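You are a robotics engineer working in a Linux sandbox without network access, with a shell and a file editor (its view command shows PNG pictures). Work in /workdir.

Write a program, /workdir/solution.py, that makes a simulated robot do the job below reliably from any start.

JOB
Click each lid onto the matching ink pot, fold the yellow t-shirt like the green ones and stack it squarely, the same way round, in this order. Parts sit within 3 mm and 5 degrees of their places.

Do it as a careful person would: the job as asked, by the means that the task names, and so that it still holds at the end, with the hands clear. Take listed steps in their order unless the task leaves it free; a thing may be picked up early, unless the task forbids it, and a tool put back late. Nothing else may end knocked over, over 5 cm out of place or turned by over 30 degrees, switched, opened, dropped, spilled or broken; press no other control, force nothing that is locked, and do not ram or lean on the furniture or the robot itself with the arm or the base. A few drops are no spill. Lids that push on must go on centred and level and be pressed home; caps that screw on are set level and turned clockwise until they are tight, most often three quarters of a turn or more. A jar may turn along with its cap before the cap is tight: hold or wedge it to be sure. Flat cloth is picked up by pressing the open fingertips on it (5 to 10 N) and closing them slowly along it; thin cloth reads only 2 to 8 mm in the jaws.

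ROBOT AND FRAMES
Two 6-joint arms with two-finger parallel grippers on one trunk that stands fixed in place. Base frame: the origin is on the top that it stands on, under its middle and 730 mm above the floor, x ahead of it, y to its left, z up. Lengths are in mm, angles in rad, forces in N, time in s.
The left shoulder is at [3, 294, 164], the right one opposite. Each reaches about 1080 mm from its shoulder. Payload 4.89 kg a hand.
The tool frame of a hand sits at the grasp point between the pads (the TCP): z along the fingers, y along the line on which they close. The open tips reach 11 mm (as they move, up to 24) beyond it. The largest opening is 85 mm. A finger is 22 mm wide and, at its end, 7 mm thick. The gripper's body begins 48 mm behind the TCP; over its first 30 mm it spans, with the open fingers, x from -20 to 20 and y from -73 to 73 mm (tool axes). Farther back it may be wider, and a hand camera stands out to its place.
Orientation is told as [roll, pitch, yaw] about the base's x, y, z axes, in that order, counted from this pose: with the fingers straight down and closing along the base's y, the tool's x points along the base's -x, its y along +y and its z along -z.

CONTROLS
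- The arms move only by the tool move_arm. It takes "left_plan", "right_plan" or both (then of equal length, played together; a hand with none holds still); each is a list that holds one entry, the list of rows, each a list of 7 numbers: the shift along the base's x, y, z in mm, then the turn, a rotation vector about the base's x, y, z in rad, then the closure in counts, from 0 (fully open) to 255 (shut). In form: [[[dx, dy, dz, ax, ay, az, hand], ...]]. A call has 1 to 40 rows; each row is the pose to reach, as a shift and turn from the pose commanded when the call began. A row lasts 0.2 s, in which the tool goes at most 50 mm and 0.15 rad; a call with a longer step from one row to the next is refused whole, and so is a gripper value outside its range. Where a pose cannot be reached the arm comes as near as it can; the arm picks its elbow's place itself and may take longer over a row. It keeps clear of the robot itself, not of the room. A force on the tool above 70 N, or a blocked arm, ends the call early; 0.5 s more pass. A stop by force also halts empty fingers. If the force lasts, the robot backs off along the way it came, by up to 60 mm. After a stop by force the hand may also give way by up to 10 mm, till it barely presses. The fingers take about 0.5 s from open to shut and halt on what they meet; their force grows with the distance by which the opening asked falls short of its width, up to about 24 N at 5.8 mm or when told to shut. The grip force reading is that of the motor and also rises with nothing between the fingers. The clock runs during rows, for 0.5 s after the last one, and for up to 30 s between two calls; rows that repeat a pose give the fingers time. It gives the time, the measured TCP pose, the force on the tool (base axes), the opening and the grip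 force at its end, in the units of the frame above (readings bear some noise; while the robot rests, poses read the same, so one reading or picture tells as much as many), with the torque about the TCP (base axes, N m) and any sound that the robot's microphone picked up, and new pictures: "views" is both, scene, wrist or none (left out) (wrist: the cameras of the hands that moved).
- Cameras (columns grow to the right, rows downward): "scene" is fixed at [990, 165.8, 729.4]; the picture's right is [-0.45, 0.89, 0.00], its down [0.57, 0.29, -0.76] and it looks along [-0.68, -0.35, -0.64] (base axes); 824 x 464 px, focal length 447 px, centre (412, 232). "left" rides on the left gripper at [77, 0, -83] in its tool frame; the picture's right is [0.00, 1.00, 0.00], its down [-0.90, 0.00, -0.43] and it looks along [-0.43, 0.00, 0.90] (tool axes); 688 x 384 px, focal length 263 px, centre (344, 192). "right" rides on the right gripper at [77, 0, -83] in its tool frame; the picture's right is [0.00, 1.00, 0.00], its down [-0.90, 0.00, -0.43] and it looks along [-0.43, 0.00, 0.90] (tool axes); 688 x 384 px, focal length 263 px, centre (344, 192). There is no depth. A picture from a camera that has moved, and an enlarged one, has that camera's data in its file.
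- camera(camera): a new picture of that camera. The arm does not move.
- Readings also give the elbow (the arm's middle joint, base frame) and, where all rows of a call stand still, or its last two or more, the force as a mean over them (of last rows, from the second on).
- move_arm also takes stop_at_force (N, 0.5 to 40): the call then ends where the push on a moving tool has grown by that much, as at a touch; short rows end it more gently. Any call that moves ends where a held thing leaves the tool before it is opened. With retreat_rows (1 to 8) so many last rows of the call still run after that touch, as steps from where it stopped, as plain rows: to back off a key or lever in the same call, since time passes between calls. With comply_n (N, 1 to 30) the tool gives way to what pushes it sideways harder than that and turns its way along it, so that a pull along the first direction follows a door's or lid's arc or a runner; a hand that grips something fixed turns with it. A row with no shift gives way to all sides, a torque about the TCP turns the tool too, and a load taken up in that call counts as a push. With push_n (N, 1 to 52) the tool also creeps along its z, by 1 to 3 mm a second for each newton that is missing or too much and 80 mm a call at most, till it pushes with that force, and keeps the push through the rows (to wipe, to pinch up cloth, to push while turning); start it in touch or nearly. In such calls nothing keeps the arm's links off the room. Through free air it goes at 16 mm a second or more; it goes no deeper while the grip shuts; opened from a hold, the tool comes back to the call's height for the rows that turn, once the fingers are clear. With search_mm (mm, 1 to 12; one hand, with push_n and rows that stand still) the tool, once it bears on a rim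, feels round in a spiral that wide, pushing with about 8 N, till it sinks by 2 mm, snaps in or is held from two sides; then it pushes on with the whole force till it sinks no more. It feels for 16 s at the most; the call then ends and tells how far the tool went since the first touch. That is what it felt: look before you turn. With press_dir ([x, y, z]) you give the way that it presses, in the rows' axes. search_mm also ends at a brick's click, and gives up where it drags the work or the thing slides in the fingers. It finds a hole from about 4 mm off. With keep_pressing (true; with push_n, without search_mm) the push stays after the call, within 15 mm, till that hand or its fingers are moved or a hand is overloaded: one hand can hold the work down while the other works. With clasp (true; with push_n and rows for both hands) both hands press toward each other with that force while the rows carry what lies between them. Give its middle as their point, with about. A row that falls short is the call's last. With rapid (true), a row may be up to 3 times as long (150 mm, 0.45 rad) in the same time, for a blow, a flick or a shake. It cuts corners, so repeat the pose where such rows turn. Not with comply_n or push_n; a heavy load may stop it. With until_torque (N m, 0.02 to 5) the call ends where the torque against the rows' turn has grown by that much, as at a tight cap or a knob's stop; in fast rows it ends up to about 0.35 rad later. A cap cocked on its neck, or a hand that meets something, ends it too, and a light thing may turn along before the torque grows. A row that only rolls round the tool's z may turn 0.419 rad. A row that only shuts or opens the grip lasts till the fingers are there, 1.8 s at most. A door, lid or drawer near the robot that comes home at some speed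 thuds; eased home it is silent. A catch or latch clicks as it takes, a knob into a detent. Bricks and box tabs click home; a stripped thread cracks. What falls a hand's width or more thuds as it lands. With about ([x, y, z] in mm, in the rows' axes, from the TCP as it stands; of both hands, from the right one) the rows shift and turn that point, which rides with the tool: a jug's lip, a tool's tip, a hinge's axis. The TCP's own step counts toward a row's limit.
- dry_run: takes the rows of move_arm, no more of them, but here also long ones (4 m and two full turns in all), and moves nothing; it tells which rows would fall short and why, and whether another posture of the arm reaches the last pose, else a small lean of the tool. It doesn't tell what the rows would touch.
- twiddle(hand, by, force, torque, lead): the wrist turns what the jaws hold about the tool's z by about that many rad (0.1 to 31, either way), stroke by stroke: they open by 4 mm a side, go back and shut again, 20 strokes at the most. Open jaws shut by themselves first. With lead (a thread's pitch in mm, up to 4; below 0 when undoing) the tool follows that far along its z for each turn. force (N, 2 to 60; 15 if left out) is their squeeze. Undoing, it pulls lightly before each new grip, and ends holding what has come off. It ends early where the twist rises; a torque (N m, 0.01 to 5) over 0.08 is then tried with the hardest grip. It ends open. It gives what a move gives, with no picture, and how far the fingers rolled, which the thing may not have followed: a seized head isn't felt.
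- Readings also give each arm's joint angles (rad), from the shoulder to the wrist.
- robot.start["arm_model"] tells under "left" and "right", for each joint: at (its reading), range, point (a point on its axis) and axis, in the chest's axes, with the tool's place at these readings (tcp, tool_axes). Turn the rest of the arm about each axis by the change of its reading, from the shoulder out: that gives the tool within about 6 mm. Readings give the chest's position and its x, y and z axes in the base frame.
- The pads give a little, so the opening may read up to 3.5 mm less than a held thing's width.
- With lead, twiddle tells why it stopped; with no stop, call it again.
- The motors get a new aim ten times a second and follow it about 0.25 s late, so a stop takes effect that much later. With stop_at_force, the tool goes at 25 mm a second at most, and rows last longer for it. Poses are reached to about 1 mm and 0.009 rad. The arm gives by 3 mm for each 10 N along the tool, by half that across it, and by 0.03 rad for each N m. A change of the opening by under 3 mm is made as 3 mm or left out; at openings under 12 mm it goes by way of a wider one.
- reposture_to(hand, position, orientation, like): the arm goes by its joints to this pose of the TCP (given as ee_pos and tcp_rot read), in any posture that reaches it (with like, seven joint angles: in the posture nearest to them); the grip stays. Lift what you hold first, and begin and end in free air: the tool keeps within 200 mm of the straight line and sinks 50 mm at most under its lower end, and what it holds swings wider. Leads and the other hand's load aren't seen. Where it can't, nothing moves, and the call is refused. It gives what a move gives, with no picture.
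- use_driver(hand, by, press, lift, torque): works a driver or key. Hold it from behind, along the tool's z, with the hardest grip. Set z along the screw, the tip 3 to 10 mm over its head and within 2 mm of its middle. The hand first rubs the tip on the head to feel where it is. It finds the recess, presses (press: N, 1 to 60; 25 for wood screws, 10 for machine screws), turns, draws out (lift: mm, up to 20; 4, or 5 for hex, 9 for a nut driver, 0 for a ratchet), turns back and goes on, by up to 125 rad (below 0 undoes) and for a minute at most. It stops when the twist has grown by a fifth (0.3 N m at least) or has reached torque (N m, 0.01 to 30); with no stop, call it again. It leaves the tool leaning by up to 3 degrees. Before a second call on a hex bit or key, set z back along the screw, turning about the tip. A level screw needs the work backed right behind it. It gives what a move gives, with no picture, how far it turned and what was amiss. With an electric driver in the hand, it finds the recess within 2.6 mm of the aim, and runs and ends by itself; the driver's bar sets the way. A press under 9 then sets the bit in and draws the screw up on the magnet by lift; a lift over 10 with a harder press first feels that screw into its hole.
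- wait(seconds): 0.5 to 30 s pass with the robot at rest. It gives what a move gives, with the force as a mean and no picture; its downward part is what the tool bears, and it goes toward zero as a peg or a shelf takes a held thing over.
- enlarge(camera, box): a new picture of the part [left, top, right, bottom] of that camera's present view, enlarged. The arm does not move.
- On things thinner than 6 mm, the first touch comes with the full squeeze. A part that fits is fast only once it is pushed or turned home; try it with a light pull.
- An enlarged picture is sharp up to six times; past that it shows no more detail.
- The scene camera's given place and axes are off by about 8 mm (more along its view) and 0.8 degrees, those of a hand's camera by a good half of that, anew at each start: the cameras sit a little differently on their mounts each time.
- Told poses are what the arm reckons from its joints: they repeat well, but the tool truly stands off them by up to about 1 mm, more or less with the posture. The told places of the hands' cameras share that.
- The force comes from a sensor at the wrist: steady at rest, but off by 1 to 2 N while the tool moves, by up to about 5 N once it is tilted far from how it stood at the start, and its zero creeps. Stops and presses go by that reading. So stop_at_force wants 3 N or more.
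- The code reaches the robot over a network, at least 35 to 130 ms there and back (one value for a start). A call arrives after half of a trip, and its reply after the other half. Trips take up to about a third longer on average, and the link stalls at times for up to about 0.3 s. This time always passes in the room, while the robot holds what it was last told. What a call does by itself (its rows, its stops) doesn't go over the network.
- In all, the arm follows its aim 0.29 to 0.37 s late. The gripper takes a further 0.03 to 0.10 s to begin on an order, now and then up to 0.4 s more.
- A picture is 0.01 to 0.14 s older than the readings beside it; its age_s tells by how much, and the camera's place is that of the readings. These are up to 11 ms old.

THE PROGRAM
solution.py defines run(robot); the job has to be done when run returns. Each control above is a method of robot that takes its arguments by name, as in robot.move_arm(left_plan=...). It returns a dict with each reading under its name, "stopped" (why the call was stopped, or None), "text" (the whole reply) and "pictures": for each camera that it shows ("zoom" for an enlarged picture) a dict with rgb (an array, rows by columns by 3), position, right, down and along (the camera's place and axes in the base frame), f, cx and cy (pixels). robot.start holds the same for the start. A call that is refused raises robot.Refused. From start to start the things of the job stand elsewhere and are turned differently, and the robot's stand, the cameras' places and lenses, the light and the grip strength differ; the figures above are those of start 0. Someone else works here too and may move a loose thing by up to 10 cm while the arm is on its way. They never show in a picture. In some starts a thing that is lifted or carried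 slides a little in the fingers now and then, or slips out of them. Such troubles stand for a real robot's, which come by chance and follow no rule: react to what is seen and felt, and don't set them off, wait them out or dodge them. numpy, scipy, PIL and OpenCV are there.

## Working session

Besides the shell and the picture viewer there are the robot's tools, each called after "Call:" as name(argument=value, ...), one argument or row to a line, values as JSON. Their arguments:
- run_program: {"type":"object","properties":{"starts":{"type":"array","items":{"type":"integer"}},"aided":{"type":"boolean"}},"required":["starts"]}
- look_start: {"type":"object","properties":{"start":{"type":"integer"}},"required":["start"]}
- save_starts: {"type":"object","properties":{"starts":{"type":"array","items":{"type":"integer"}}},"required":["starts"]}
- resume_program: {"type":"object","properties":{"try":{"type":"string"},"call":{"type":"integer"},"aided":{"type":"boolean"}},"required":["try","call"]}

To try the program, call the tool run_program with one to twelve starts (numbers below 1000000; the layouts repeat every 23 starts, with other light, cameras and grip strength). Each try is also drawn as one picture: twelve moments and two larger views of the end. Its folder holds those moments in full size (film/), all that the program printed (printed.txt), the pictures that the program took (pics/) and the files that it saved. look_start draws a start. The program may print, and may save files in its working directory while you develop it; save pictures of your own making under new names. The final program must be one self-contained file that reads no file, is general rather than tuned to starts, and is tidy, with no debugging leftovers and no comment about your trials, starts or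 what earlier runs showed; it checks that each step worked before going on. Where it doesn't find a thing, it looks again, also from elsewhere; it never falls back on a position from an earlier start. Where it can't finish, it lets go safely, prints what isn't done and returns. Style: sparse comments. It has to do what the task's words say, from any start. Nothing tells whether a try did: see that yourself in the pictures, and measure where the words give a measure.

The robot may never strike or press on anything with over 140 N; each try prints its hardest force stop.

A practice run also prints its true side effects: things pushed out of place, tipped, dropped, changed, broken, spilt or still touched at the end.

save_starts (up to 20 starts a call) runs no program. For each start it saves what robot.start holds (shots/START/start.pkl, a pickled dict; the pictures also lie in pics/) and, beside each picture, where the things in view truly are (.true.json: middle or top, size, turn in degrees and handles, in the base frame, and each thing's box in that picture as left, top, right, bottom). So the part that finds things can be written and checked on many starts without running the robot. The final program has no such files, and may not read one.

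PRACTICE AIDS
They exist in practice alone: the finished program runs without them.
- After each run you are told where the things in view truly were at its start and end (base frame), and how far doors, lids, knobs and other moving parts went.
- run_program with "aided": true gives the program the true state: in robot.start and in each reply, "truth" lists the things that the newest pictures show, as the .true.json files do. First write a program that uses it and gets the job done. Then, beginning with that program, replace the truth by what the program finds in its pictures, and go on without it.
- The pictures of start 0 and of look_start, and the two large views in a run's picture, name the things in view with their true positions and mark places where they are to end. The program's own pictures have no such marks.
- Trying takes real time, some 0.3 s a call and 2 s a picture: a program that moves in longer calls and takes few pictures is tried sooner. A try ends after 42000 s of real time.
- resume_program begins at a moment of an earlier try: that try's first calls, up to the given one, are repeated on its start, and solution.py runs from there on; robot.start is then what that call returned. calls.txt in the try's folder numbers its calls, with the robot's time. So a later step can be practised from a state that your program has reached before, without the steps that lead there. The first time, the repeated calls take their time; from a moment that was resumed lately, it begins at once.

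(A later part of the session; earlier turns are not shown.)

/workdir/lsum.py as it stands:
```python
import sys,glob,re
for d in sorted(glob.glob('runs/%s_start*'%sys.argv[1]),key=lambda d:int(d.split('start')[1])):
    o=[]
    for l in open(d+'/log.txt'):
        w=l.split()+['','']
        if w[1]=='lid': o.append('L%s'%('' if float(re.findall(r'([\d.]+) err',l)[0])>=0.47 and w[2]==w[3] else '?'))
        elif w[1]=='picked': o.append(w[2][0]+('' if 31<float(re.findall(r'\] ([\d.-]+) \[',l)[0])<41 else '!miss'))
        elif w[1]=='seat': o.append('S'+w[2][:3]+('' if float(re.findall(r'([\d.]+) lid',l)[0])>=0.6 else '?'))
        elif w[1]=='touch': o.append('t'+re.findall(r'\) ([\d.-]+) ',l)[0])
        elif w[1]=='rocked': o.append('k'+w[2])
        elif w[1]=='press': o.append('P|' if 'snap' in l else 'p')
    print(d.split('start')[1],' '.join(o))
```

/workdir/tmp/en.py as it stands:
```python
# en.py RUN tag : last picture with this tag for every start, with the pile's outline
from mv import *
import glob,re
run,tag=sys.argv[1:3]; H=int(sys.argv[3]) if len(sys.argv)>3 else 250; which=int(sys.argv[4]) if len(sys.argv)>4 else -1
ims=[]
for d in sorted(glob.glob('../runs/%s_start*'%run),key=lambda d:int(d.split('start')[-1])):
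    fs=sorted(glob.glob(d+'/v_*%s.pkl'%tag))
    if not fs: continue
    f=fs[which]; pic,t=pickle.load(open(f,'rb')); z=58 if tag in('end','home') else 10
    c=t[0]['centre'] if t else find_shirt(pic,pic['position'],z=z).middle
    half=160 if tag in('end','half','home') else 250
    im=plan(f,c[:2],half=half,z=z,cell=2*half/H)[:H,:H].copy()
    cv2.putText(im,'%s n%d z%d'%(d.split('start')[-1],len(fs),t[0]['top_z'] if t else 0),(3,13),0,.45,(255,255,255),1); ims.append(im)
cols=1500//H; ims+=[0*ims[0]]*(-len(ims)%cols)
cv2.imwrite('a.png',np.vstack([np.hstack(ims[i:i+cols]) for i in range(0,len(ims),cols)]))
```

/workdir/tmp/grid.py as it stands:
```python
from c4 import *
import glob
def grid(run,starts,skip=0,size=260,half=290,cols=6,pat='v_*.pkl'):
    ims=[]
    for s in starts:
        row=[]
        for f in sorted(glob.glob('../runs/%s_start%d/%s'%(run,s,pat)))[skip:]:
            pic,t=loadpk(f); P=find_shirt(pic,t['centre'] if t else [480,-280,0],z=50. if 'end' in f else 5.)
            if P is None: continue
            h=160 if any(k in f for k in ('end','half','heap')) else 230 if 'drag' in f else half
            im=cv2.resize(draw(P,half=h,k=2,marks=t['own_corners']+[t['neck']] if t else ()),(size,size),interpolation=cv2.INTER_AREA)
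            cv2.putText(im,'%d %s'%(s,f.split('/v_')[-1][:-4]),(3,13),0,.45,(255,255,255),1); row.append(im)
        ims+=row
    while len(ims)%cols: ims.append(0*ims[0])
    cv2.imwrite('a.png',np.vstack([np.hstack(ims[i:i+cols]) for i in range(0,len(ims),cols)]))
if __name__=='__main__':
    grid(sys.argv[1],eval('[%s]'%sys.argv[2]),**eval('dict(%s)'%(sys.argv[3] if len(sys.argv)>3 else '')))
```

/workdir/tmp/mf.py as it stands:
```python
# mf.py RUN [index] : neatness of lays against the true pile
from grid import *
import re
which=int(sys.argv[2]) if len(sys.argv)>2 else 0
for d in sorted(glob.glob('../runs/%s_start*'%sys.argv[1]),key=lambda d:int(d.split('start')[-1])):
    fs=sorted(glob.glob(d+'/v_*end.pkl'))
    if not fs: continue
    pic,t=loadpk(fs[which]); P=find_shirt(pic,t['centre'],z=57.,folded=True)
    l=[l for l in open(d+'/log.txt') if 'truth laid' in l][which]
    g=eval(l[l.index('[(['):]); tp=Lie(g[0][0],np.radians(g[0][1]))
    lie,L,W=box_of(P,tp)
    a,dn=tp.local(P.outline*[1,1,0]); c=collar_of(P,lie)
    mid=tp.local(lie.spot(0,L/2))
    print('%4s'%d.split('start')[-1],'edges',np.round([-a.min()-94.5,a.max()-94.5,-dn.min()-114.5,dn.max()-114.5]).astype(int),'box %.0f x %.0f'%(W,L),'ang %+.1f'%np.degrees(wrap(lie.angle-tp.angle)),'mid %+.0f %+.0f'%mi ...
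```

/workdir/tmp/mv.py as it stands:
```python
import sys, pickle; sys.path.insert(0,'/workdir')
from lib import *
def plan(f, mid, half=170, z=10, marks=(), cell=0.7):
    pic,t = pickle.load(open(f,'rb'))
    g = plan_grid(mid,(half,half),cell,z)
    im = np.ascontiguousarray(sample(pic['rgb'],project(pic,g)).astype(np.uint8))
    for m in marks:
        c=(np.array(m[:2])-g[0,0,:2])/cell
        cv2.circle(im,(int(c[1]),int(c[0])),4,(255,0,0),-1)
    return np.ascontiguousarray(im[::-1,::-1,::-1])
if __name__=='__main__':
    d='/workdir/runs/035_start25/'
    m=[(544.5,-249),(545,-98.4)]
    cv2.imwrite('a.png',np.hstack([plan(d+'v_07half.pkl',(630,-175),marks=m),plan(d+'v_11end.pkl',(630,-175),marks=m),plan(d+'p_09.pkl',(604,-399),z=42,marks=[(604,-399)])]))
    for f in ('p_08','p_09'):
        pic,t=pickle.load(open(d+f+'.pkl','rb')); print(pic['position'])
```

Call:
run_program(
  starts=[216,217,218,219,220,221,222,223,224,225,226,227],
  aided=true,
)

```text
start 216: the program ran to its end; ended at 621 s after 254 calls; force stops 0; side effects: none; picture: runs/054_start216/film.png
truly, at the start (base frame, mm): ink pot strip middle [683.0, 73.0, 21.0], turned -82.0 degrees; green pot lid middle [756.0, 159.0, 11.0], turned 53.0 degrees; blue pot lid middle [761.0, 234.0, 9.0], turned 130.0 degrees; red pot lid middle [498.0, 161.0, 11.0], turned -51.0 degrees; purple pot lid middle [670.0, 220.0, 11.0], turned -82.0 degrees; black pot lid middle [623.0, 185.0, 11.0], turned 94.0 degrees; yellow t-shirt middle [355.0, -662.0, 33.0], its own corners (two of the hem, then the upper outer ends) [[306.0, -651.0, 1.0], [371.0, -647.0, 1.0], [437.0, -636.0, 1.0], [295.0, -707.0, 1.0]], the middle of its top edge [397.0, -654.0, 39.0], 18% lying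 open; inking mat middle [626.0, 143.0, 3.0], turned 94.0 degrees; folded green t-shirt middle [671.0, -594.0, 31.0], turned 95.0 degrees; folded green t-shirt middle [671.0, -599.0, 10.0], turned 92.0 degrees
truly, at the end (base frame, mm): ink pot strip middle [684.0, 74.0, 21.0], turned -81.0 degrees; green pot lid middle [581.0, 58.0, 33.0], turned 47.0 degrees; blue pot lid middle [633.0, 66.0, 33.0], turned 47.0 degrees; red pot lid middle [684.0, 74.0, 33.0], turned -58.0 degrees; purple pot lid middle [735.0, 82.0, 33.0], turned -74.0 degrees; black pot lid middle [787.0, 90.0, 33.0], turned 87.0 degrees; yellow t-shirt middle [662.0, -585.0, 55.0], its own corners (two of the hem, then the upper outer ends) [[579.0, -643.0, 49.0], [621.0, -484.0, 41.0], [623.0, -596.0, 62.0], [606.0, -554.0, 43.0]], the middle of its top edge [541.0, -573.0, 30.0], 30% lying open; folded green t-shirt middle [661.0, -590.0, 31.0], turned 92.0 degrees; folded green t-shirt middle [657.0, -592.0, 10.0], turned 90.0 degrees
Done.

start 217: the program ran to its end; ended at 2025 s after 660 calls; force stops 0; side effects: none; picture: runs/054_start217/film.png
truly, at the start (base frame, mm): ink pot strip middle [483.0, 113.0, 21.0], turned -86.0 degrees; green pot lid middle [357.0, 194.0, 11.0], turned 92.0 degrees; blue pot lid middle [544.0, 216.0, 11.0], turned -79.0 degrees; red pot lid middle [294.0, 191.0, 11.0], turned 92.0 degrees; purple pot lid middle [420.0, 220.0, 11.0], turned -174.0 degrees; black pot lid middle [300.0, 130.0, 11.0], turned 77.0 degrees; yellow t-shirt middle [153.0, -660.0, 33.0], its own corners (two of the hem, then the upper outer ends) [[104.0, -652.0, 1.0], [168.0, -644.0, 1.0], [234.0, -629.0, 1.0], [95.0, -708.0, 1.0]],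 the middle of its top edge [195.0, -650.0, 40.0], 18% lying open; folded green t-shirt middle [473.0, -608.0, 31.0], turned 92.0 degrees; folded green t-shirt middle [475.0, -612.0, 10.0], turned 90.0 degrees; inking mat middle [422.0, 154.0, 3.0], turned 92.0 degrees
truly, at the end (base frame, mm): ink pot strip middle [546.0, 138.0, 21.0], turned -107.0 degrees; green pot lid middle [447.0, 169.0, 33.0], turned 75.0 degrees; blue pot lid middle [496.0, 154.0, 33.0], turned -95.0 degrees; red pot lid middle [546.0, 138.0, 33.0], turned 60.0 degrees; purple pot lid middle [596.0, 123.0, 33.0], turned 149.0 degrees; black pot lid middle [645.0, 107.0, 33.0], turned 14.0 degrees; yellow t-shirt middle [494.0, -597.0, 56.0], its own corners (two of the hem, then the upper outer ends) [[402.0, -629.0, 50.0], [422.0, -534.0, 53.0], [455.0, -579.0, 47.0], [441.0, -594.0, 47.0]], the middle of its top edge [373.0, -607.0, 43.0], 29% lying open; folded green t-shirt middle [480.0, -599.0, 31.0], turned 95.0 degrees; folded green t-shirt middle [478.0, -603.0, 10.0], turned 93.0 degrees
Done.

start 218: the program ran to its end; ended at 630 s after 267 calls; force stops 0; side effects: none; picture: runs/054_start218/film.png
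truly, at the start (base frame, mm): ink pot strip middle [527.0, 98.0, 21.0], turned 90.0 degrees; green pot lid middle [363.0, 99.0, 9.0], turned 14.0 degrees; blue pot lid middle [645.0, 161.0, 11.0], turned -71.0 degrees; red pot lid middle [407.0, 197.0, 11.0], turned 55.0 degrees; purple pot lid middle [590.0, 182.0, 11.0], turned 90.0 degrees; black pot lid middle [527.0, 182.0, 11.0], turned 90.0 degrees; yellow t-shirt middle [264.0, -613.0, 33.0], its own corners (two of the hem, then the upper outer ends) [[217.0, -598.0, 1.0], [282.0, -600.0, 1.0], [349.0, -595.0, 1.0], [200.0, -652.0, 1.0]], the middle of its top edge [308.0, -609.0, 40.0], 19% lying open; inking mat middle [527.0, 140.0, 3.0], turned 90.0 degrees; folded green t-shirt middle [560.0, -557.0, 31.0], turned 94.0 degrees; folded green t-shirt middle [560.0, -562.0, 10.0], turned 91.0 degrees
truly, at the end (base frame, mm): ink pot strip middle [530.0, 99.0, 21.0], turned 90.0 degrees; green pot lid middle [634.0, 99.0, 33.0], turned 13.0 degrees; blue pot lid middle [582.0, 99.0, 33.0], turned -101.0 degrees; red pot lid middle [530.0, 99.0, 33.0], turned 55.0 degrees; purple pot lid middle [478.0, 99.0, 33.0], turned 89.0 degrees; black pot lid middle [426.0, 99.0, 33.0], turned 90.0 degrees; yellow t-shirt middle [570.0, -553.0, 53.0], its own corners (two of the hem, then the upper outer ends) [[475.0, -624.0, 58.0], [485.0, -506.0, 50.0], [529.0, -584.0, 52.0], [525.0, -530.0, 47.0]], the middle of its top edge [460.0, -571.0, 45.0], 29% lying open; folded green t-shirt middle [567.0, -554.0, 31.0], turned 97.0 degrees; folded green t-shirt middle [565.0, -554.0, 10.0], turned 92.0 degrees
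Done.

start 219: the program ran to its end; ended at 631 s after 274 calls; force stops 0; side effects: none; picture: runs/054_start219/film.png
truly, at the start (base frame, mm): ink pot strip middle [515.0, 108.0, 21.0], turned 90.0 degrees; green pot lid middle [450.0, 218.0, 11.0], turned -4.0 degrees; blue pot lid middle [671.0, 235.0, 8.0], turned 46.0 degrees; red pot lid middle [354.0, 183.0, 10.0], turned 52.0 degrees; purple pot lid middle [578.0, 192.0, 11.0], turned 90.0 degrees; black pot lid middle [508.0, 172.0, 11.0], turned -178.0 degrees; yellow t-shirt middle [248.0, -655.0, 33.0], its own corners (two of the hem, then the upper outer ends) [[202.0, -638.0, 1.0], [267.0, -643.0, 1.0], [334.0, -640.0, 1.0], [183.0, -691.0, 1.0]], the middle of its top edge [292.0, -653.0, 39.0], 18% lying open; inking mat middle [515.0, 150.0, 3.0], turned 90.0 degrees; folded green t-shirt middle [569.0, -590.0, 31.0], turned 93.0 degrees; folded green t-shirt middle [569.0, -594.0, 10.0], turned 91.0 degrees
truly, at the end (base frame, mm): ink pot strip middle [518.0, 108.0, 21.0], turned 90.0 degrees; green pot lid middle [622.0, 108.0, 33.0], turned -4.0 degrees; blue pot lid middle [570.0, 108.0, 33.0], turned -12.0 degrees; red pot lid middle [518.0, 108.0, 33.0], turned 51.0 degrees; purple pot lid middle [466.0, 108.0, 33.0], turned 90.0 degrees; black pot lid middle [414.0, 109.0, 33.0], turned 108.0 degrees; yellow t-shirt middle [580.0, -579.0, 55.0], its own corners (two of the hem, then the upper outer ends) [[493.0, -650.0, 45.0], [515.0, -535.0, 49.0], [548.0, -592.0, 62.0], [545.0, -559.0, 49.0]], the middle of its top edge [453.0, -589.0, 41.0], 31% lying open; folded green t-shirt middle [571.0, -580.0, 31.0], turned 97.0 degrees; folded green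 t-shirt middle [570.0, -586.0, 10.0], turned 95.0 degrees
Done.

start 220: the program ran to its end; ended at 660 s after 268 calls; force stops 0; side effects: none; picture: runs/054_start220/film.png
truly, at the start (base frame, mm): ink pot strip middle [527.0, 63.0, 21.0], turned 80.0 degrees; green pot lid middle [478.0, 179.0, 11.0], turned 126.0 degrees; blue pot lid middle [725.0, 151.0, 9.0], turned 110.0 degrees; red pot lid middle [410.0, 188.0, 11.0], turned -160.0 degrees; purple pot lid middle [644.0, 187.0, 11.0], turned -167.0 degrees; black pot lid middle [570.0, 181.0, 11.0], turned -73.0 degrees; yellow t-shirt middle [301.0, -618.0, 33.0], its own corners (two of the hem, then the upper outer ends) [[252.0, -607.0, 1.0], [317.0, -603.0, 1.0], [383.0, -591.0, 1.0], [241.0, -663.0, 1.0]], the middle of its top edge [343.0, -610.0, 40.0], 18% lying open; folded green t-shirt middle [610.0, -588.0, 31.0], turned 94.0 degrees; folded green t-shirt middle [609.0, -594.0, 10.0], turned 92.0 degrees; inking mat middle [560.0, 142.0, 3.0], turned 90.0 degrees
truly, at the end (base frame, mm): ink pot strip middle [527.0, 61.0, 20.0], turned 81.0 degrees; green pot lid middle [630.0, 44.0, 30.0], turned 117.0 degrees; blue pot lid middle [579.0, 52.0, 31.0], turned 102.0 degrees; red pot lid middle [527.0, 60.0, 33.0], turned -170.0 degrees; purple pot lid middle [476.0, 68.0, 34.0], turned -162.0 degrees; black pot lid middle [425.0, 76.0, 35.0], turned -87.0 degrees; yellow t-shirt middle [607.0, -584.0, 54.0], its own corners (two of the hem, then the upper outer ends) [[508.0, -631.0, 49.0], [539.0, -520.0, 51.0], [555.0, -609.0, 53.0], [559.0, -549.0, 48.0]], the middle of its top edge [488.0, -590.0, 43.0], 30% lying open; folded green t-shirt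 middle [600.0, -586.0, 31.0], turned 89.0 degrees; folded green t-shirt middle [598.0, -585.0, 10.0], turned 88.0 degrees
Done.

start 221: the program ran to its end; ended at 627 s after 273 calls; force stops 0; side effects: none; picture: runs/054_start221/film.png
truly, at the start (base frame, mm): ink pot strip middle [669.0, 67.0, 19.0], turned 75.0 degrees; green pot lid middle [563.0, 225.0, 11.0], turned 81.0 degrees; blue pot lid middle [638.0, 158.0, 11.0], turned 83.0 degrees; red pot lid middle [459.0, 219.0, 9.0], turned 145.0 degrees; purple pot lid middle [687.0, 205.0, 11.0], turned 81.0 degrees; black pot lid middle [625.0, 215.0, 11.0], turned 81.0 degrees; yellow t-shirt middle [358.0, -644.0, 33.0], its own corners (two of the hem, then the upper outer ends) [[312.0, -626.0, 1.0], [377.0, -632.0, 1.0], [444.0, -631.0, 1.0], [292.0, -679.0, 1.0]], the middle of its top edge [402.0, -643.0, 40.0], 18% lying open; inking mat middle [618.0, 173.0, 3.0], turned 81.0 degrees; folded green t-shirt middle [666.0, -616.0, 31.0], turned 98.0 degrees; folded green t-shirt middle [666.0, -624.0, 10.0], turned 95.0 degrees
truly, at the end (base frame, mm): ink pot strip middle [668.0, 63.0, 15.0], turned 79.0 degrees; green pot lid middle [770.0, 44.0, 27.0], turned 69.0 degrees; blue pot lid middle [719.0, 53.0, 27.0], turned 87.0 degrees; red pot lid middle [668.0, 63.0, 27.0], turned 146.0 degrees; purple pot lid middle [617.0, 73.0, 27.0], turned 83.0 degrees; black pot lid middle [566.0, 83.0, 27.0], turned 80.0 degrees; yellow t-shirt middle [654.0, -609.0, 53.0], its own corners (two of the hem, then the upper outer ends) [[560.0, -667.0, 52.0], [565.0, -553.0, 49.0], [616.0, -655.0, 56.0], [618.0, -580.0, 51.0]], the middle of its top edge [543.0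, -624.0, 42.0], 28% lying open; folded green t-shirt middle [655.0, -612.0, 31.0], turned 97.0 degrees; folded green t-shirt middle [653.0, -618.0, 10.0], turned 96.0 degrees
Done.

start 222: the program ran to its end; ended at 653 s after 285 calls; force stops 0; side effects: none; picture: runs/054_start222/film.png
truly, at the start (base frame, mm): ink pot strip middle [112.0, 166.0, 21.0], turned 147.0 degrees; green pot lid middle [27.0, 272.0, 11.0], turned 141.0 degrees; blue pot lid middle [205.0, 402.0, 11.0], turned 142.0 degrees; red pot lid middle [-32.0, 202.0, 9.0], turned 62.0 degrees; purple pot lid middle [212.0, 312.0, 11.0], turned 51.0 degrees; black pot lid middle [96.0, 303.0, 11.0], turned 131.0 degrees; yellow t-shirt middle [479.0, -420.0, 33.0], its own corners (two of the hem, then the upper outer ends) [[442.0, -453.0, 1.0], [477.0, -398.0, 1.0], [507.0, -338.0, 1.0], [480.0, -495.0, 1.0]], the middle of its top edge [498.0, -381.0, 39.0], 18% lying open; folded green t-shirt middle [684.0, -250.0, 31.0], turned 136.0 degrees; folded green t-shirt middle [687.0, -251.0, 10.0], turned 133.0 degrees
truly, at the end (base frame, mm): ink pot strip middle [118.0, 161.0, 21.0], turned 143.0 degrees; green pot lid middle [182.0, 244.0, 35.0], turned 159.0 degrees; blue pot lid middle [151.0, 202.0, 34.0], turned 68.0 degrees; red pot lid middle [119.0, 160.0, 33.0], turned -34.0 degrees; purple pot lid middle [88.0, 119.0, 31.0], turned 166.0 degrees; black pot lid middle [57.0, 77.0, 30.0], turned -114.0 degrees; yellow t-shirt middle [680.0, -233.0, 53.0], its own corners (two of the hem, then the upper outer ends) [[707.0, -375.0, 43.0], [587.0, -231.0, 50.0], [669.0, -258.0, 52.0], [642.0, -243.0, 53.0]], the middle of its top edge [595.0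, -323.0, 39.0], 32% lying open; folded green t-shirt middle [679.0, -240.0, 31.0], turned 137.0 degrees; folded green t-shirt middle [680.0, -239.0, 10.0], turned 134.0 degrees
Done.

start 223: the program ran to its end; ended at 598 s after 262 calls; force stops 0; side effects: none; picture: runs/054_start223/film.png
truly, at the start (base frame, mm): ink pot strip middle [143.0, 140.0, 21.0], turned -44.0 degrees; green pot lid middle [111.0, 244.0, 11.0], turned 133.0 degrees; blue pot lid middle [283.0, 392.0, 9.0], turned -90.0 degrees; red pot lid middle [53.0, 160.0, 9.0], turned -131.0 degrees; purple pot lid middle [209.0, 375.0, 11.0], turned -48.0 degrees; black pot lid middle [296.0, 305.0, 11.0], turned 112.0 degrees; yellow t-shirt middle [550.0, -485.0, 33.0], its own corners (two of the hem, then the upper outer ends) [[514.0, -519.0, 1.0], [547.0, -463.0, 1.0], [575.0, -402.0, 1.0], [553.0, -560.0, 1.0]], the middle of its top edge [568.0, -446.0, 40.0], 18% lying open; folded green t-shirt middle [744.0, -221.0, 31.0], turned 142.0 degrees; folded green t-shirt middle [750.0, -226.0, 10.0], turned 139.0 degrees
truly, at the end (base frame, mm): ink pot strip middle [144.0, 143.0, 21.0], turned -42.0 degrees; green pot lid middle [74.0, 66.0, 33.0], turned -74.0 degrees; blue pot lid middle [109.0, 104.0, 33.0], turned -100.0 degrees; red pot lid middle [144.0, 143.0, 33.0], turned -116.0 degrees; purple pot lid middle [178.0, 182.0, 33.0], turned -2.0 degrees; black pot lid middle [213.0, 220.0, 33.0], turned 160.0 degrees; yellow t-shirt middle [742.0, -204.0, 53.0], its own corners (two of the hem, then the upper outer ends) [[730.0, -302.0, 48.0], [665.0, -249.0, 49.0], [729.0, -243.0, 51.0], [667.0, -215.0, 52.0]], the middle of its top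 edge [675.0, -303.0, 42.0], 29% lying open; folded green t-shirt middle [738.0, -209.0, 31.0], turned 142.0 degrees; folded green t-shirt middle [742.0, -214.0, 10.0], turned 140.0 degrees
Done.

start 224: the program ran to its end; ended at 648 s after 300 calls; force stops 0; side effects: none; picture: runs/054_start224/film.png
truly, at the start (base frame, mm): ink pot strip middle [608.0, 71.0, 21.0], turned 74.0 degrees; green pot lid middle [576.0, 208.0, 10.0], turned 67.0 degrees; blue pot lid middle [753.0, 117.0, 11.0], turned 74.0 degrees; red pot lid middle [515.0, 224.0, 10.0], turned 174.0 degrees; purple pot lid middle [692.0, 134.0, 11.0], turned 74.0 degrees; black pot lid middle [641.0, 187.0, 10.0], turned -6.0 degrees; yellow t-shirt middle [347.0, -614.0, 33.0], its own corners (two of the hem, then the upper outer ends) [[298.0, -603.0, 1.0], [363.0, -599.0, 1.0], [430.0, -588.0, 1.0], [287.0, -659.0, 1.0]], the middle of its top edge [389.0, -606.0, 40.0], 18% lying open; inking mat middle [620.0, 112.0, 3.0], turned 74.0 degrees
truly, at the end (base frame, mm): ink pot strip middle [611.0, 70.0, 21.0], turned 74.0 degrees; green pot lid middle [711.0, 41.0, 33.0], turned -28.0 degrees; blue pot lid middle [661.0, 56.0, 33.0], turned 73.0 degrees; red pot lid middle [611.0, 70.0, 33.0], turned 86.0 degrees; purple pot lid middle [561.0, 85.0, 33.0], turned 73.0 degrees; black pot lid middle [511.0, 99.0, 33.0], turned -42.0 degrees; yellow t-shirt middle [653.0, -626.0, 54.0], its own corners (two of the hem, then the upper outer ends) [[570.0, -717.0, 54.0], [582.0, -566.0, 51.0], [620.0, -651.0, 62.0], [596.0, -584.0, 55.0]], the middle of its top edge [534.0, -614.0, 38.0], 29% lying open; folded green t-shirt middle [652.0, -631.0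, 31.0], turned 89.0 degrees; folded green t-shirt middle [650.0, -631.0, 10.0], turned 88.0 degrees
Done.

start 225: the program ran to its end; ended at 607 s after 256 calls; force stops 0; side effects: none; picture: runs/054_start225/film.png
truly, at the start (base frame, mm): ink pot strip middle [674.0, 120.0, 21.0], turned 71.0 degrees; green pot lid middle [582.0, 232.0, 11.0], turned 86.0 degrees; blue pot lid middle [771.0, 234.0, 11.0], turned -158.0 degrees; red pot lid middle [506.0, 231.0, 11.0], turned 54.0 degrees; purple pot lid middle [708.0, 224.0, 11.0], turned 86.0 degrees; black pot lid middle [645.0, 228.0, 11.0], turned 86.0 degrees; yellow t-shirt middle [342.0, -646.0, 33.0], its own corners (two of the hem, then the upper outer ends) [[299.0, -622.0, 1.0], [362.0, -636.0, 1.0], [429.0, -644.0, 1.0], [272.0, -672.0, 1.0]], the middle of its top edge [385.0, -651.0, 40.0], 18% lying open; inking mat middle [642.0, 186.0, 3.0], turned 86.0 degrees; folded green t-shirt middle [670.0, -632.0, 31.0], turned 90.0 degrees; folded green t-shirt middle [672.0, -635.0, 10.0], turned 87.0 degrees
truly, at the end (base frame, mm): ink pot strip middle [677.0, 121.0, 21.0], turned 72.0 degrees; green pot lid middle [776.0, 88.0, 33.0], turned 83.0 degrees; blue pot lid middle [727.0, 104.0, 33.0], turned -161.0 degrees; red pot lid middle [677.0, 121.0, 33.0], turned 50.0 degrees; purple pot lid middle [628.0, 137.0, 33.0], turned 83.0 degrees; black pot lid middle [578.0, 153.0, 33.0], turned 81.0 degrees; yellow t-shirt middle [659.0, -627.0, 54.0], its own corners (two of the hem, then the upper outer ends) [[562.0, -685.0, 47.0], [602.0, -553.0, 49.0], [608.0, -667.0, 56.0], [614.0, -590.0, 53.0]], the middle of its top edge [542.0, -611.0, 38.0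], 29% lying open; folded green t-shirt middle [658.0, -627.0, 31.0], turned 88.0 degrees; folded green t-shirt middle [657.0, -625.0, 10.0], turned 86.0 degrees
Done.

start 226: the program ran to its end; ended at 460 s after 220 calls; force stops 0; side effects: none; picture: runs/054_start226/film.png
truly, at the start (base frame, mm): ink pot strip middle [393.0, 76.0, 21.0], turned -80.0 degrees; green pot lid middle [488.0, 225.0, 9.0], turned -116.0 degrees; blue pot lid middle [672.0, 122.0, 10.0], turned 66.0 degrees; red pot lid middle [352.0, 210.0, 9.0], turned 179.0 degrees; purple pot lid middle [607.0, 94.0, 11.0], turned 56.0 degrees; black pot lid middle [667.0, 209.0, 9.0], turned -73.0 degrees; yellow t-shirt middle [273.0, -591.0, 33.0], its own corners (two of the hem, then the upper outer ends) [[229.0, -567.0, 1.0], [293.0, -581.0, 1.0], [360.0, -588.0, 1.0], [203.0, -618.0, 1.0]], the middle of its top edge [316.0, -595.0, 39.0], 18% lying open; inking mat middle [510.0, 139.0, 3.0], turned 87.0 degrees; folded green t-shirt middle [559.0, -629.0, 31.0], turned 95.0 degrees; folded green t-shirt middle [559.0, -635.0, 10.0], turned 92.0 degrees
truly, at the end (base frame, mm): ink pot strip middle [399.0, 68.0, 21.0], turned -84.0 degrees; green pot lid middle [295.0, 55.0, 31.0], turned 167.0 degrees; blue pot lid middle [347.0, 61.0, 32.0], turned 72.0 degrees; red pot lid middle [399.0, 66.0, 33.0], turned -175.0 degrees; purple pot lid middle [450.0, 72.0, 34.0], turned 47.0 degrees; black pot lid middle [502.0, 77.0, 36.0], turned -112.0 degrees; yellow t-shirt middle [441.0, -195.0, 9.0], its own corners (two of the hem, then the upper outer ends) [[220.0, -218.0, 13.0], [233.0, -171.0, 20.0], [537.0, -237.0, 17.0], [519.0, -179.0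, 34.0]], the middle of its top edge [631.0, -193.0, 2.0], 48% lying open
Not done: the shirt (Shirt.draw_on() missing 1 required positional argument: 'distance')

start 227: the program ran to its end; ended at 581 s after 235 calls; force stops 0; side effects: none; picture: runs/054_start227/film.png
truly, at the start (base frame, mm): ink pot strip middle [368.0, 100.0, 21.0], turned -78.0 degrees; green pot lid middle [415.0, 198.0, 11.0], turned 77.0 degrees; blue pot lid middle [532.0, 72.0, 11.0], turned -92.0 degrees; red pot lid middle [354.0, 212.0, 11.0], turned 77.0 degrees; purple pot lid middle [538.0, 169.0, 11.0], turned 77.0 degrees; black pot lid middle [592.0, 151.0, 11.0], turned -76.0 degrees; yellow t-shirt middle [197.0, -632.0, 33.0], its own corners (two of the hem, then the upper outer ends) [[157.0, -602.0, 1.0], [218.0, -625.0, 1.0], [283.0, -642.0, 1.0], [124.0, -648.0, 1.0]], the middle of its top edge [239.0, -642.0, 40.0], 19% lying open; folded green t-shirt middle [513.0, -621.0, 31.0], turned 87.0 degrees; folded green t-shirt middle [515.0, -621.0, 10.0], turned 85.0 degrees; inking mat middle [467.0, 143.0, 3.0], turned 77.0 degrees
truly, at the end (base frame, mm): ink pot strip middle [368.0, 100.0, 21.0], turned -81.0 degrees; green pot lid middle [266.0, 84.0, 33.0], turned 72.0 degrees; blue pot lid middle [317.0, 92.0, 33.0], turned -96.0 degrees; red pot lid middle [368.0, 100.0, 33.0], turned 71.0 degrees; purple pot lid middle [420.0, 108.0, 33.0], turned 71.0 degrees; black pot lid middle [471.0, 116.0, 33.0], turned -82.0 degrees; yellow t-shirt middle [524.0, -608.0, 53.0], its own corners (two of the hem, then the upper outer ends) [[435.0, -663.0, 52.0], [451.0, -535.0, 52.0], [471.0, -646.0, 54.0], [490.0, -573.0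, 46.0]], the middle of its top edge [406.0, -602.0, 42.0], 30% lying open; folded green t-shirt middle [520.0, -610.0, 31.0], turned 89.0 degrees; folded green t-shirt middle [521.0, -610.0, 10.0], turned 88.0 degrees
Done.
```

```bash
cd /workdir/tmp && python sm.py 054; python mf.py 054 -1 | grep -v ^collar; cd .. && python lsum.py 054 | tail -15; python -m pylint --version; python -m mypy --version; cat tmp/lint.py | head -50
```

```text
216 (373) B- 3.1 B- <cuff2:19,cuff3:40> 6.0/6.8 spa446 T282_257_265 dra260 2.4/3.1 B.95:10/4@6 X-0 4.8/2.9 3.6/2.9 bul7 st434x175 3.6/2.4 bu227x180 sh-150,-6 sh-7,200 6.5/6.5 bu228x186 out5 M0.50/0.19 sh5,-192 sh149,4 bu227x186 (3490)
217 (348) B- 4.1 B- <cuff2:13,cuff3:40> 7.8/4.8 spa447 T298_287_322 dra220 3.3/3.3 B.99:21/4@-11 X-3 3.0/3.3 4.1/3.7 bul41 3.0 bul2 st433x167 3.7/3.7 bu219x179 sh-4,160 7.0/6.7 bu226x192 out10 M0.42/1.13 sh2,-154 bu228x190 B- 2.2 B- <cuff2:90,hem0:44> 3.0/2.2 STOP: spa440 T323_267_284 dra249 2.2/3.0 B- <hem0:22,hem1:50> <cuff3:151,hem1:50> <hem0:22,cuff2:18> E 4.1/4.1 spa451 B- Y <hem0:15,cuff3:9> E 4.4/3.0 STOP: spa352 B.85:55/13@59 Y 3.3/3.7 spa462 T308_329_332 dra195 3.7/2.2 B.0:4/4P@-15 E 3.7/3.7 spa447 B.97:112/16@-143 E 4.4/4.1 STOP: spa290 B.0:5/4P@-7 E 3.3/4.4 spa446 B.0:111/16@-139 E 4.4/4.8 STOP: spa293 B.0:9/19P@150 3.7/7.0 STOP: spa459 T304_238_275 dra260 3.7/3.0 B.98:185/22@-14 dra133 3.3/3.7 B.98:185/18@-17 dra95 3.3/3.3 B.97:186/19@-16 3.7/6.7 spa462 T303_239_270 dra260 3.7/2.2 B.99:174/22@-15 dra115 3.3/2.2 B.98:170/17@-20 dra80 3.3/3.0 B.98:174/17@-27 3.7/5.9 spa462 T306_244_263 dra260 3.7/3.3 B.98:165/16@-23 dra110 3.3/3.3 B.98:168/21@-24 for182 2.2/4.1 B.99:111/15@-26 dra266 for68 3.0/4.1 B.0:99/13@-21 dra240 3.3/3.0 B.0:104/14@-21 <hem0:12,hem1:7> E 3.7/3.7 STOP: spa312 B.0:20/4@-14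 X-0 3.7/1.9 B.0:28/6@-15 for58 2.2/2.2 B.0:5/5@-12 X-4 3.3/3.3 3.3/3.3 bul43 1.9 bul23 3.3 bul5 st443x168 2.2/1.9 bu219x199 sh-10,160 8.1/6.3 bu229x193 out8 M0.49/0.31 sh5,-160 bu228x194 (12304)
218 (337) B- 3.1 B- <cuff2:11,cuff3:39> 4.8/3.9 spa445 T282_255_293 dra251 3.9/2.5 B.99:31/9@2 dra97 for59 2.5/2.8 B.0:21/18@0 dra94 2.5/3.1 B.0:14/6@3 X50 for91 2.5/3.1 B.0:16/7@1 X-2 2.8/3.1 2.0/3.6 bul3 st432x186 3.6/4.8 STOP: bu216x187 sh-3,140 7.3/6.7 bu218x194 out11 M0.62/0.51 sh-0,-132 bu218x194 (3915)
219 (391) B- 2.4 B- <cuff2:40,cuff3:39> 5.6/5.2 STOP: spa443 T274_258_304 dra244 4.0/2.4 B.98:85/13@-4 dra211 for150 2.4/2.8 B.0:17/8@16 X-3 2.8/3.2 B.0:18/3@16 X-3 3.6/3.2 2.4/3.2 bul5 st432x186 3.6/3.6 STOP: bu222x195 sh-14,180 8.0/7.2 bu229x191 out6 M0.22/0.22 sh13,-176 bu227x181 (4064)
220 (398) B- 4.0 B- <cuff2:28,cuff3:41> 4.0/4.8 spa447 T290_268_298 dra242 3.6/2.9 B.98:14/4@1 X3 for64 2.9/2.5 B.0:7/6@3 X-2 3.6/3.6 2.9/3.2 bul3 st441x184 2.5/4.8 bu219x191 sh-60,-2 sh-4,140 7.6/6.8 bu229x197 out10 sh-0,-14 bu229x197 out8 M0.35/0.44 sh-2,-134 sh63,-1 bu224x197 (3959)
221 (364) B- 4.0 B- <cuff2:21,cuff3:37> 5.6/5.2 STOP: spa444 T285_262_275 dra256 3.6/2.9 B.98:22/4@-2 for39 2.9/3.2 B.0:16/18@-5 dra82 3.6/3.6 B.0:8/4@-4 X-2 3.2/2.9 4.4/3.2 bul1 st439x177 3.2/3.6 bu213x179 sh-119,-14 sh-24,198 7.2/6.4 bu217x187 out7 M0.49/0.43 sh23,-194 sh105,12 bu217x188 (3691)
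222 (451) B- 2.9 B- <cuff2:13,cuff3:38> 7.6/4.3 STOP: spa445 T276_262_280 dra254 2.9/2.3 B.98:11/3@1 X9 for68 2.3/2.3 B.99:7/8@3 X-3 2.9/3.2 B.98:12/5@4 X-3 4.3/3.6 3.6/3.2 bul4 st437x180 1.6/2.3 bu224x200 sh-42,42 6.5/6.8 bu229x202 out8 sh9,-8 bu227x200 out8 M0.60/0.46 sh33,-35 bu228x201 (4054)
223 (443) B- 4.1 B- <cuff2:13,cuff3:38> 7.6/6.5 spa447 T288_246_272 dra260 4.1/2.4 B.0:19/5@-2 X15 for77 2.7/2.4 B.0:6/4@2 X-0 4.9/2.7 3.2/2.7 bul2 st445x169 2.4/3.2 bu225x175 sh-62,51 7.6/7.6 bu233x180 out8 M0.23/0.37 sh56,-50 bu236x180 (3773)
224 (421) B- 4.9 B- <cuff2:18,cuff3:39> 8.4/7.3 spa446 T280_247_288 dra257 4.3/2.7 B.98:19/2@0 X-2 5.1/3.2 4.3/2.7 bul3 st427x176 4.1/2.4 bu220x180 sh-120,-0 sh0,200 6.8/7.3 bu228x189 out15 sh-1,19 bu225x188 out11 M0.23/0.50 sh-0,-193 sh101,0 bu226x189 (3654)
225 (364) B- 4.1 B- <cuff2:12,cuff3:40> 7.2/7.2 spa446 T286_260_292 dra249 3.5/2.9 B.99:16/2@2 X-2 3.5/3.2 4.1/3.5 bul2 st435x176 2.3/4.3 bu220x182 sh-120,3 sh5,220 8.4/6.7 bu222x180 out10 M0.28/0.51 sh-9,-208 sh122,-5 bu223x183 (3611)
226 (395) B- 3.2 B- <cuff2:18,cuff3:36> 7.2/5.2 STOP: spa443 T284_258_278 dra257 3.2/2.8 B.99:13/3@1 X1 4.0/2.8 2.8/2.8 bul7 st430x168 or: Shirt.draw_on() missing 1 required positional argument: 'distance' (2738)
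227 (336) B- 3.5 B- <cuff2:16,cuff3:41> 5.9/7.7 spa446 T284_276_307 dra233 3.8/3.8 B.0:15/3@-8 X-2 3.5/3.1 2.8/3.5 bul38 3.8 bul3 st429x173 6.3/3.5 bu223x179 sh12,200 7.7/7.7 bu225x187 out11 M0.49/0.57 sh-13,-190 bu224x187 (3904)
 216 edges [-1 10  4  3] box 186 x 229 ang -5.6 mid +7 -5 true +5 +3 out 3 collar 4 top 75.0
 217 edges [11  1  1 13] box 193 x 230 ang +0.4 mid -5 -1 true +0 +15 out 4 collar 2 top 81.0
 218 edges [ 6 12 -2 -4] box 194 x 218 ang -3.3 mid -2 -7 true +1 +3 out 8 collar -14 top 76.0
 219 edges [4 4 4 2] box 189 x 230 ang +0.1 mid -1 -4 true +0 +10 out 5 collar 2 top 80.0
 220 edges [ 6 10  0  0] box 197 x 227 ang -0.6 mid -0 -3 true +2 +7 out 5 collar -12 top 77.0
 221 edges [-4 11 -1 -7] box 188 x 218 ang -2.2 mid +5 -8 true +3 -1 out 5 collar -6 top 72.0
 222 edges [13  7  2 -2] box 201 x 227 ang +4.5 mid -1 -2 true +4 +6 out 4 collar 12 top 76.0
 223 edges [ 4 -3  8 -1] box 180 x 234 ang +1.0 mid -3 -5 true +0 +6 out 5 collar -10 top 73.0
 224 edges [ 6  5 -1 -4] box 188 x 226 ang +4.2 mid +4 -3 true +5 +1 out 7 collar 14 top 76.0
 225 edges [-2  5 -1  1] box 182 x 222 ang -4.2 mid -1 -6 true +1 +2 out 6 collar 4 top 77.0
 227 edges [ 3  9 -1 -2] box 187 x 225 ang -0.7 mid +3 -2 true +1 +5 out 8 collar 0 top 76.0
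216 L r Sbla t-0.5 P| L r Spur t0.4 P| L r Sred t-0.4 P| L L L L l Sblu t1.5 P| L l Sgre t1.5 P|
217 L r Sbla t-0.3 P| L r Spur t4.9 k-0.8 P| L r Sred t5.5 k-1.2 P| L r Sblu t0.7 P| L r Sgre t-0.3 P|
218 L r Sbla t1.9 P| L r Spur t7.5 k1.6 P| L r Sred t1.9 P| L r Sblu t2.0 P| L L L L r Sgre t1.2 P|
219 L r!miss L? L L r Sbla t1.1 P| L r Spur t1.1 P| L L L L r Sred t0.7 P| L L L L l Sblu t0.7 P| L l Sgre t-0.6 P|
220 L r Sbla t3.9 k-0.0 P| L r Spur t-0.0 P| L r Sred t-0.1 P| L L L L l Sblu t0.2 P| L l Sgre t6.0 k-0.7 P|
221 L r Sgre t2.6 k1.5 P| L r Sblu t2.2 k1.4 P| L L L L r Sred t-0.8 P| L r Spur t5.7 k-1.4 P| L? L L r Sbla t-0.2 P|
222 L r!miss L r!miss L r Sbla t5.4 k-2.2 P| L r Spur t-1.6 P| L r!miss L? L L l Sred t5.2 k0.7 P| L l Sblu t0.6 P| L l Sgre t0.8 P|
223 L r Sbla t0.1 P| L r Spur t1.4 P| L r Sred t7.9 k1.1 P| L L L L l Sblu t3.3 k3.0 t9.3 k8.8 t10.2 k7.8 t8.2 k1.1 P| L l Sgre t-0.4 P|
224 L L L L l!miss L? L L L L l Sbla t1.0 P| L l Spur t1.5 P| L L L L l Sred t0.3 P| L l Sblu t1.1 P| L L L L l Sgre t-0.1 P|
225 L l Sgre t0.4 P| L l Sblu t0.9 P| L l Sred t1.2 P| L l Spur t1.0 P| L l!miss L? L L l Sbla t1.3 P|
226 L L L L l Sbla t1.7 P| L l Spur t1.3 P| L L L L l Sred t1.6 P| L L L L l Sblu t1.6 P| L L L L l Sgre t3.1 k-3.0 P|
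227 L r Sbla t-1.5 P| L r Spur t0.2 P| L r Sred t0.3 P| L r Sblu t5.3 k-0.8 P| L r Sgre t1.6 P|
import ast, sys, builtins, symtable, collections, re
src = open(sys.argv[1]).read(); tree = ast.parse(src)
top = symtable.symtable(src, 'x', 'exec')
defined = {s.get_name() for s in top.get_symbols() if s.is_assigned() or s.is_imported() or s.is_namespace()}
used = collections.Counter()
def walk(t):
    for s in t.get_symbols():
        if s.is_global() and s.is_referenced():
            used[s.get_name()] += 1
            if s.get_name() not in defined and not hasattr(builtins, s.get_name()): print('undefined', s.get_name(), t.get_name())
    for c in t.get_children(): walk(c)
walk(top)
print('unused globals', sorted(defined - set(used)))
for fn in ast.walk(tree):
    if isinstance(fn, ast.FunctionDef):
        st = {n.id for n in ast.walk(fn) if isinstance(n, ast.Name) and isinstance(n.ctx, ast.Store)} | {a.arg for a in fn.args.args}
        ld = {n.id for n in ast.walk(fn) if isinstance(n, ast.Name) and isinstance(n.ctx, ast.Load)}
        u = st - ld - {'_', 'self'}
        if u: print('unused local', fn.name, u)
attrs_l = {n.attr for n in ast.walk(tree) if isinstance(n, ast.Attribute) and isinstance(n.ctx, ast.Load)}
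attrs_s = {n.attr for n in ast.walk(tree) if isinstance(n, ast.Attribute) and isinstance(n.ctx, ast.Store)}
meths = {f.name for c in ast.walk(tree) if isinstance(c, ast.ClassDef) for f in c.body if isinstance(f, ast.FunctionDef)}
print('unused attrs', attrs_s - attrs_l, 'unused methods', meths - attrs_l - {'__init__'})
print('long', sum(len(l) > 120 for l in src.splitlines()))
python3.13: No module named pylint
python3.13: No module named mypy
```

```bash
cd /workdir/tmp && python en.py 054 home
```

```text
(no output)
```

View /workdir/tmp/a.png

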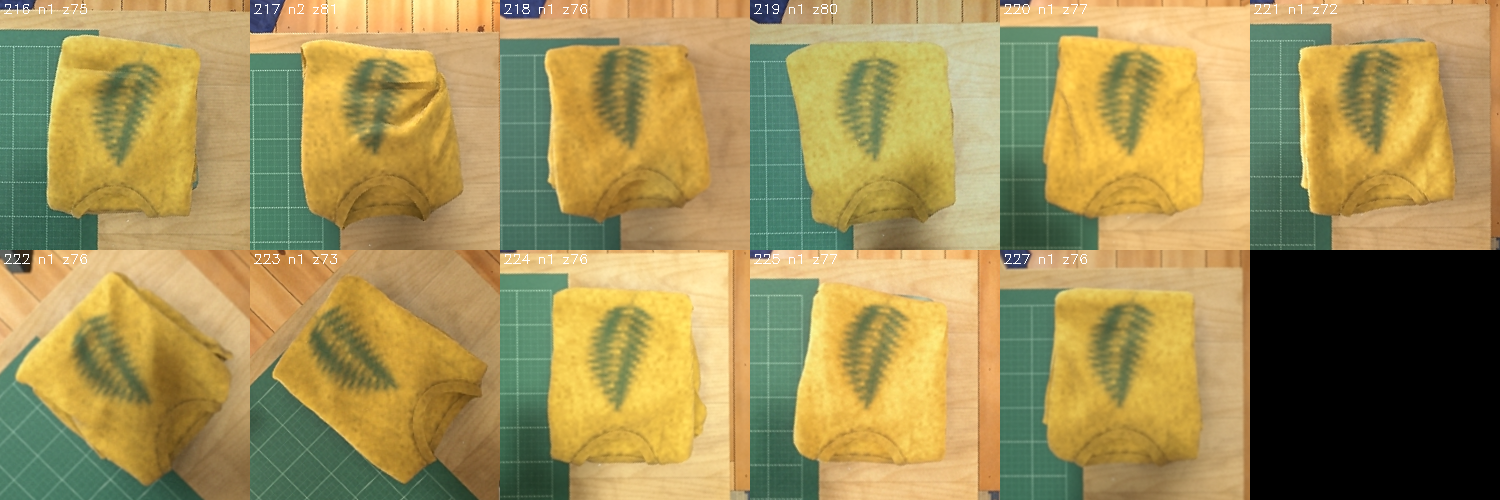

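```bash
cd /workdir/runs/054_start217 && ls | head -100; grep -n "misfit\|truth laid\|truth home" log.txt | cut -c1-260; sed -n 1,40p log.txt | cut -c1-220
```

```text
calls.txt
film
film.png
log.txt
p_01.pkl
p_13.pkl
p_14.pkl
p_74.pkl
p_75.pkl
pics
printed.txt
solution.py
v_02spread.pkl
v_03spread.pkl
v_05T.pkl
v_06T.pkl
v_07spread.pkl
v_08side.pkl
v_09side.pkl
v_10side.pkl
v_12half.pkl
v_16end.pkl
v_17home.pkl
v_18spread.pkl
v_19spread.pkl
v_21T.pkl
v_22spread.pkl
v_24spread.pkl
v_25spread.pkl
v_27spread.pkl
v_28spread.pkl
v_30T.pkl
v_31spread.pkl
v_33spread.pkl
v_34spread.pkl
v_36spread.pkl
v_37spread.pkl
v_39spread.pkl
v_40spread.pkl
v_42spread.pkl
v_43spread.pkl
v_45T.pkl
v_46T.pkl
v_47spread.pkl
v_48spread.pkl
v_49spread.pkl
v_51T.pkl
v_52T.pkl
v_53spread.pkl
v_54spread.pkl
v_55spread.pkl
v_57T.pkl
v_58T.pkl
v_59spread.pkl
v_60spread.pkl
v_61spread.pkl
v_62spread.pkl
v_63spread.pkl
v_65spread.pkl
v_66spread.pkl
v_67spread.pkl
v_68side.pkl
v_69side.pkl
v_70side.pkl
v_71side.pkl
v_73half.pkl
v_77end.pkl
v_78home.pkl
z_04hang.png
z_11halfway.png
z_15carry.png
z_20hang.png
z_23hang.png
z_26hang.png
z_29hang.png
z_32hang.png
z_35hang.png
z_38hang.png
z_41hang.png
z_44hang.png
z_50hang.png
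z_56hang.png
z_64hang.png
z_72halfway.png
z_76carry.png
z_79end.png
97:[3944] truth laid corners [[67.0, -112.0], [-77.0, -96.0], [-85.0, 101.0], [84.0, 109.0]] neck [-28.4 -94.5] top 75.0 [([471.0, -453.0], 1.0), ([472.0, -456.0], -1.0)]
99:[3944] misfit [10.4  1.1 -0.8 -0.2] -1 192 226 4 -36
398:[12244] truth laid corners [[86.0, 121.0], [89.0, -96.0], [-108.0, -84.0], [-77.0, 98.0]] neck [   0.7 -107. ] top 81.0 [([472.0, -445.0], 2.0), ([471.0, -447.0], 0.0)]
400:[12244] misfit [ 3.1 12.2  9.5  0.6] 1 193 229 5 2
405:[12303] truth home corners [[85.0, 122.0], [90.0, -96.0], [-107.0, -86.0], [-78.0, 98.0]] neck [   1.4 -107.3] top 81.0 [([480.0, -599.0], 5.0), ([478.0, -603.0], 3.0)]
[81] study left 4 39 [ 1.9  4.  -0.1] [-0.2 -0.5] [587.3 121.7  35. ] [-51.8  -4.7  -0. ] 5
[136] study right 4 37 [ 0.7 -1.2 -4. ] [-1.1 -0.4] [587.4 120.9  36.8] [-51.8  -4.2  -0.2] 5
[143] lid black black right [300.8 130.5  16. ] 1.6 0.59 err (array([ 0.8,  0.7, -0.5]), 0) hollow 0.00 [-0.2 -1.6]
[146] there [ 0.5  0.6 -1.2] 0.6
[152] picked right [45.  0.] 36.3 []
[158] seat black rim [ 0.3 -0.5 -0.9] 3.5 0.97 lid [-1.2  0.   1.4] [ 1.5 -0.1] 0.59 err (array([ 2.3,  0.4, -1.8]), 1) (array([ 1. ,  0.1, 14.8]), 0)
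[168] touch (0, 0) -0.3 []
[178] press right 8.594366926962348 28 [ 4.   0.2 -2.7] [ 5.4 -2.9 26.2] ['heard: snap']
[186] lid purple purple right [420.8 220.5  15.8] 2.0 0.61 err (array([ 0.7,  0.3, -0.7]), 0) hollow 0.02 [0.8 1.9]
[190] there [ 0.3  0.3 -0.7] 0.58
[196] picked right [15.  0.] 35.5 []
[202] seat purple rim [-0.8  1.4 -1. ] 2.5 1.0 lid [-1.3  0.5 -1. ] [ 0.2 -0.4] 0.5 err (array([ 1. ,  0.7, -2.2]), 4) (array([ 0.3,  0. , 14.6]), 0)
[210] touch (0, 0) 4.9 []
[220] rocked -0.8 []
[229] press right 8.594366926962348 28 [ 0.   0.1 -0.2] [-6.9 -4.1 29.2] ['heard: snap']
[235] lid red red right [294.4 191.2  15.5] 0.9 0.66 err (array([ 0.5,  0.2, -1. ]), 0) hollow 0.01 [-0.9  0.1]
[238] there [ 0.4  0.6 -0.3] 0.61
[244] picked right [15.  0.] 35.5 []
[250] seat red rim [ 0.6  0.1 -1. ] 2.8 1.0 lid [-2.6  0.3  0.3] [2.3 0.5] 0.56 err (array([ 1.9, -0.1, -2.6]), 1) (array([ 0.9,  0.4, 14.4]), 0)
[257] touch (0, 0) 5.5 []
[265] rocked -1.2 []
[274] press right 8.594366926962348 28 [-0.2 -0.5  0.7] [-6.9 -4.5 28.2] ['heard: snap']
[280] lid blue blue right [544.8 216.3  16.1] 2.1 0.65 err (array([ 0.8,  0.1, -0.4]), 0) hollow 0.01 [-0.2  2.1]
[283] there [ 0.4  0.1 -0.5] 0.6
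[288] picked right [0. 0.] 35.5 []
[294] seat blue rim [-0.3 -0.1 -0.9] 3.2 1.0 lid [-1.4  0.2 -0.5] [1.6 1. ] 0.56 err (array([ 1.3, -0.4, -2. ]), 1) (array([ 0.5,  0.6, 14.3]), 0)
[301] touch (0, 0) 0.7 []
[309] press right 8.594366926962348 28 [-0.1  0.1 -1.4] [-5.3 -6.1 26.9] ['heard: snap']
[314] lid green green right [357.6 193.9  15.9] 1.7 0.64 err (array([ 0.7, -0.2, -0.6]), 0) hollow 0.01 [-0.8  1.5]
[317] there [ 0.1  0.2 -0.4] 0.59
[321] picked right [0. 0.] 36.3 []
[326] seat green rim [ 0.3  0.9 -0.6] 1.9 1.0 lid [-1.4  0.3 -0.4] [2.  1.5] 0.54 err (array([ 1.3,  1.1, -1.8]), 2) (array([ 0.7,  0.8, 14.4]), 0)
[332] touch (0, 0) -0.3 []
[341] press right 8.594366926962348 28 [ 0.  -0.2 -0.5] [-6.8 -5.3 27.6] ['heard: snap']
[348] table [ 374.5 -265.9    0. ] 0.3274009525775942 558.4822998046875 447.7755432128906 225.8877716064453 256.8877716064453
[352] pile 0.85 [ 471.5 -608.4] 1.4 [([473.0, -608.0], 2.0), ([475.0, -612.0], 0.0)]
[715] goals [(np.float64(15.8), array([ 541.7, -221.7]), 166), (np.float64(15.8), array([ 591.7, -221.4]), 166), (np.float64(16.3), array([ 595.9, -208.2]), 173), (np.float64(17.9), array([ 584.9, -274. ]), 159), (np.flo
[742] look 2 spread t=230 0.0 {'top_z': 111.0, 'own_corners': [[104.0, -652.0, 1.0], [168.0, -644.0, 1.0], [234.0, -629.0, 1.0], [95.0, -708.0, 1.0]], 'lies_open': 0.18, 'neck': [195.0, -650.0, 40.0]}
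[743] body 0.43 [inf inf] 0.0 [ -4. 215.] 26592.0 [  87.3 -806.6] -70
[743] ready 0.22874320068044973
```

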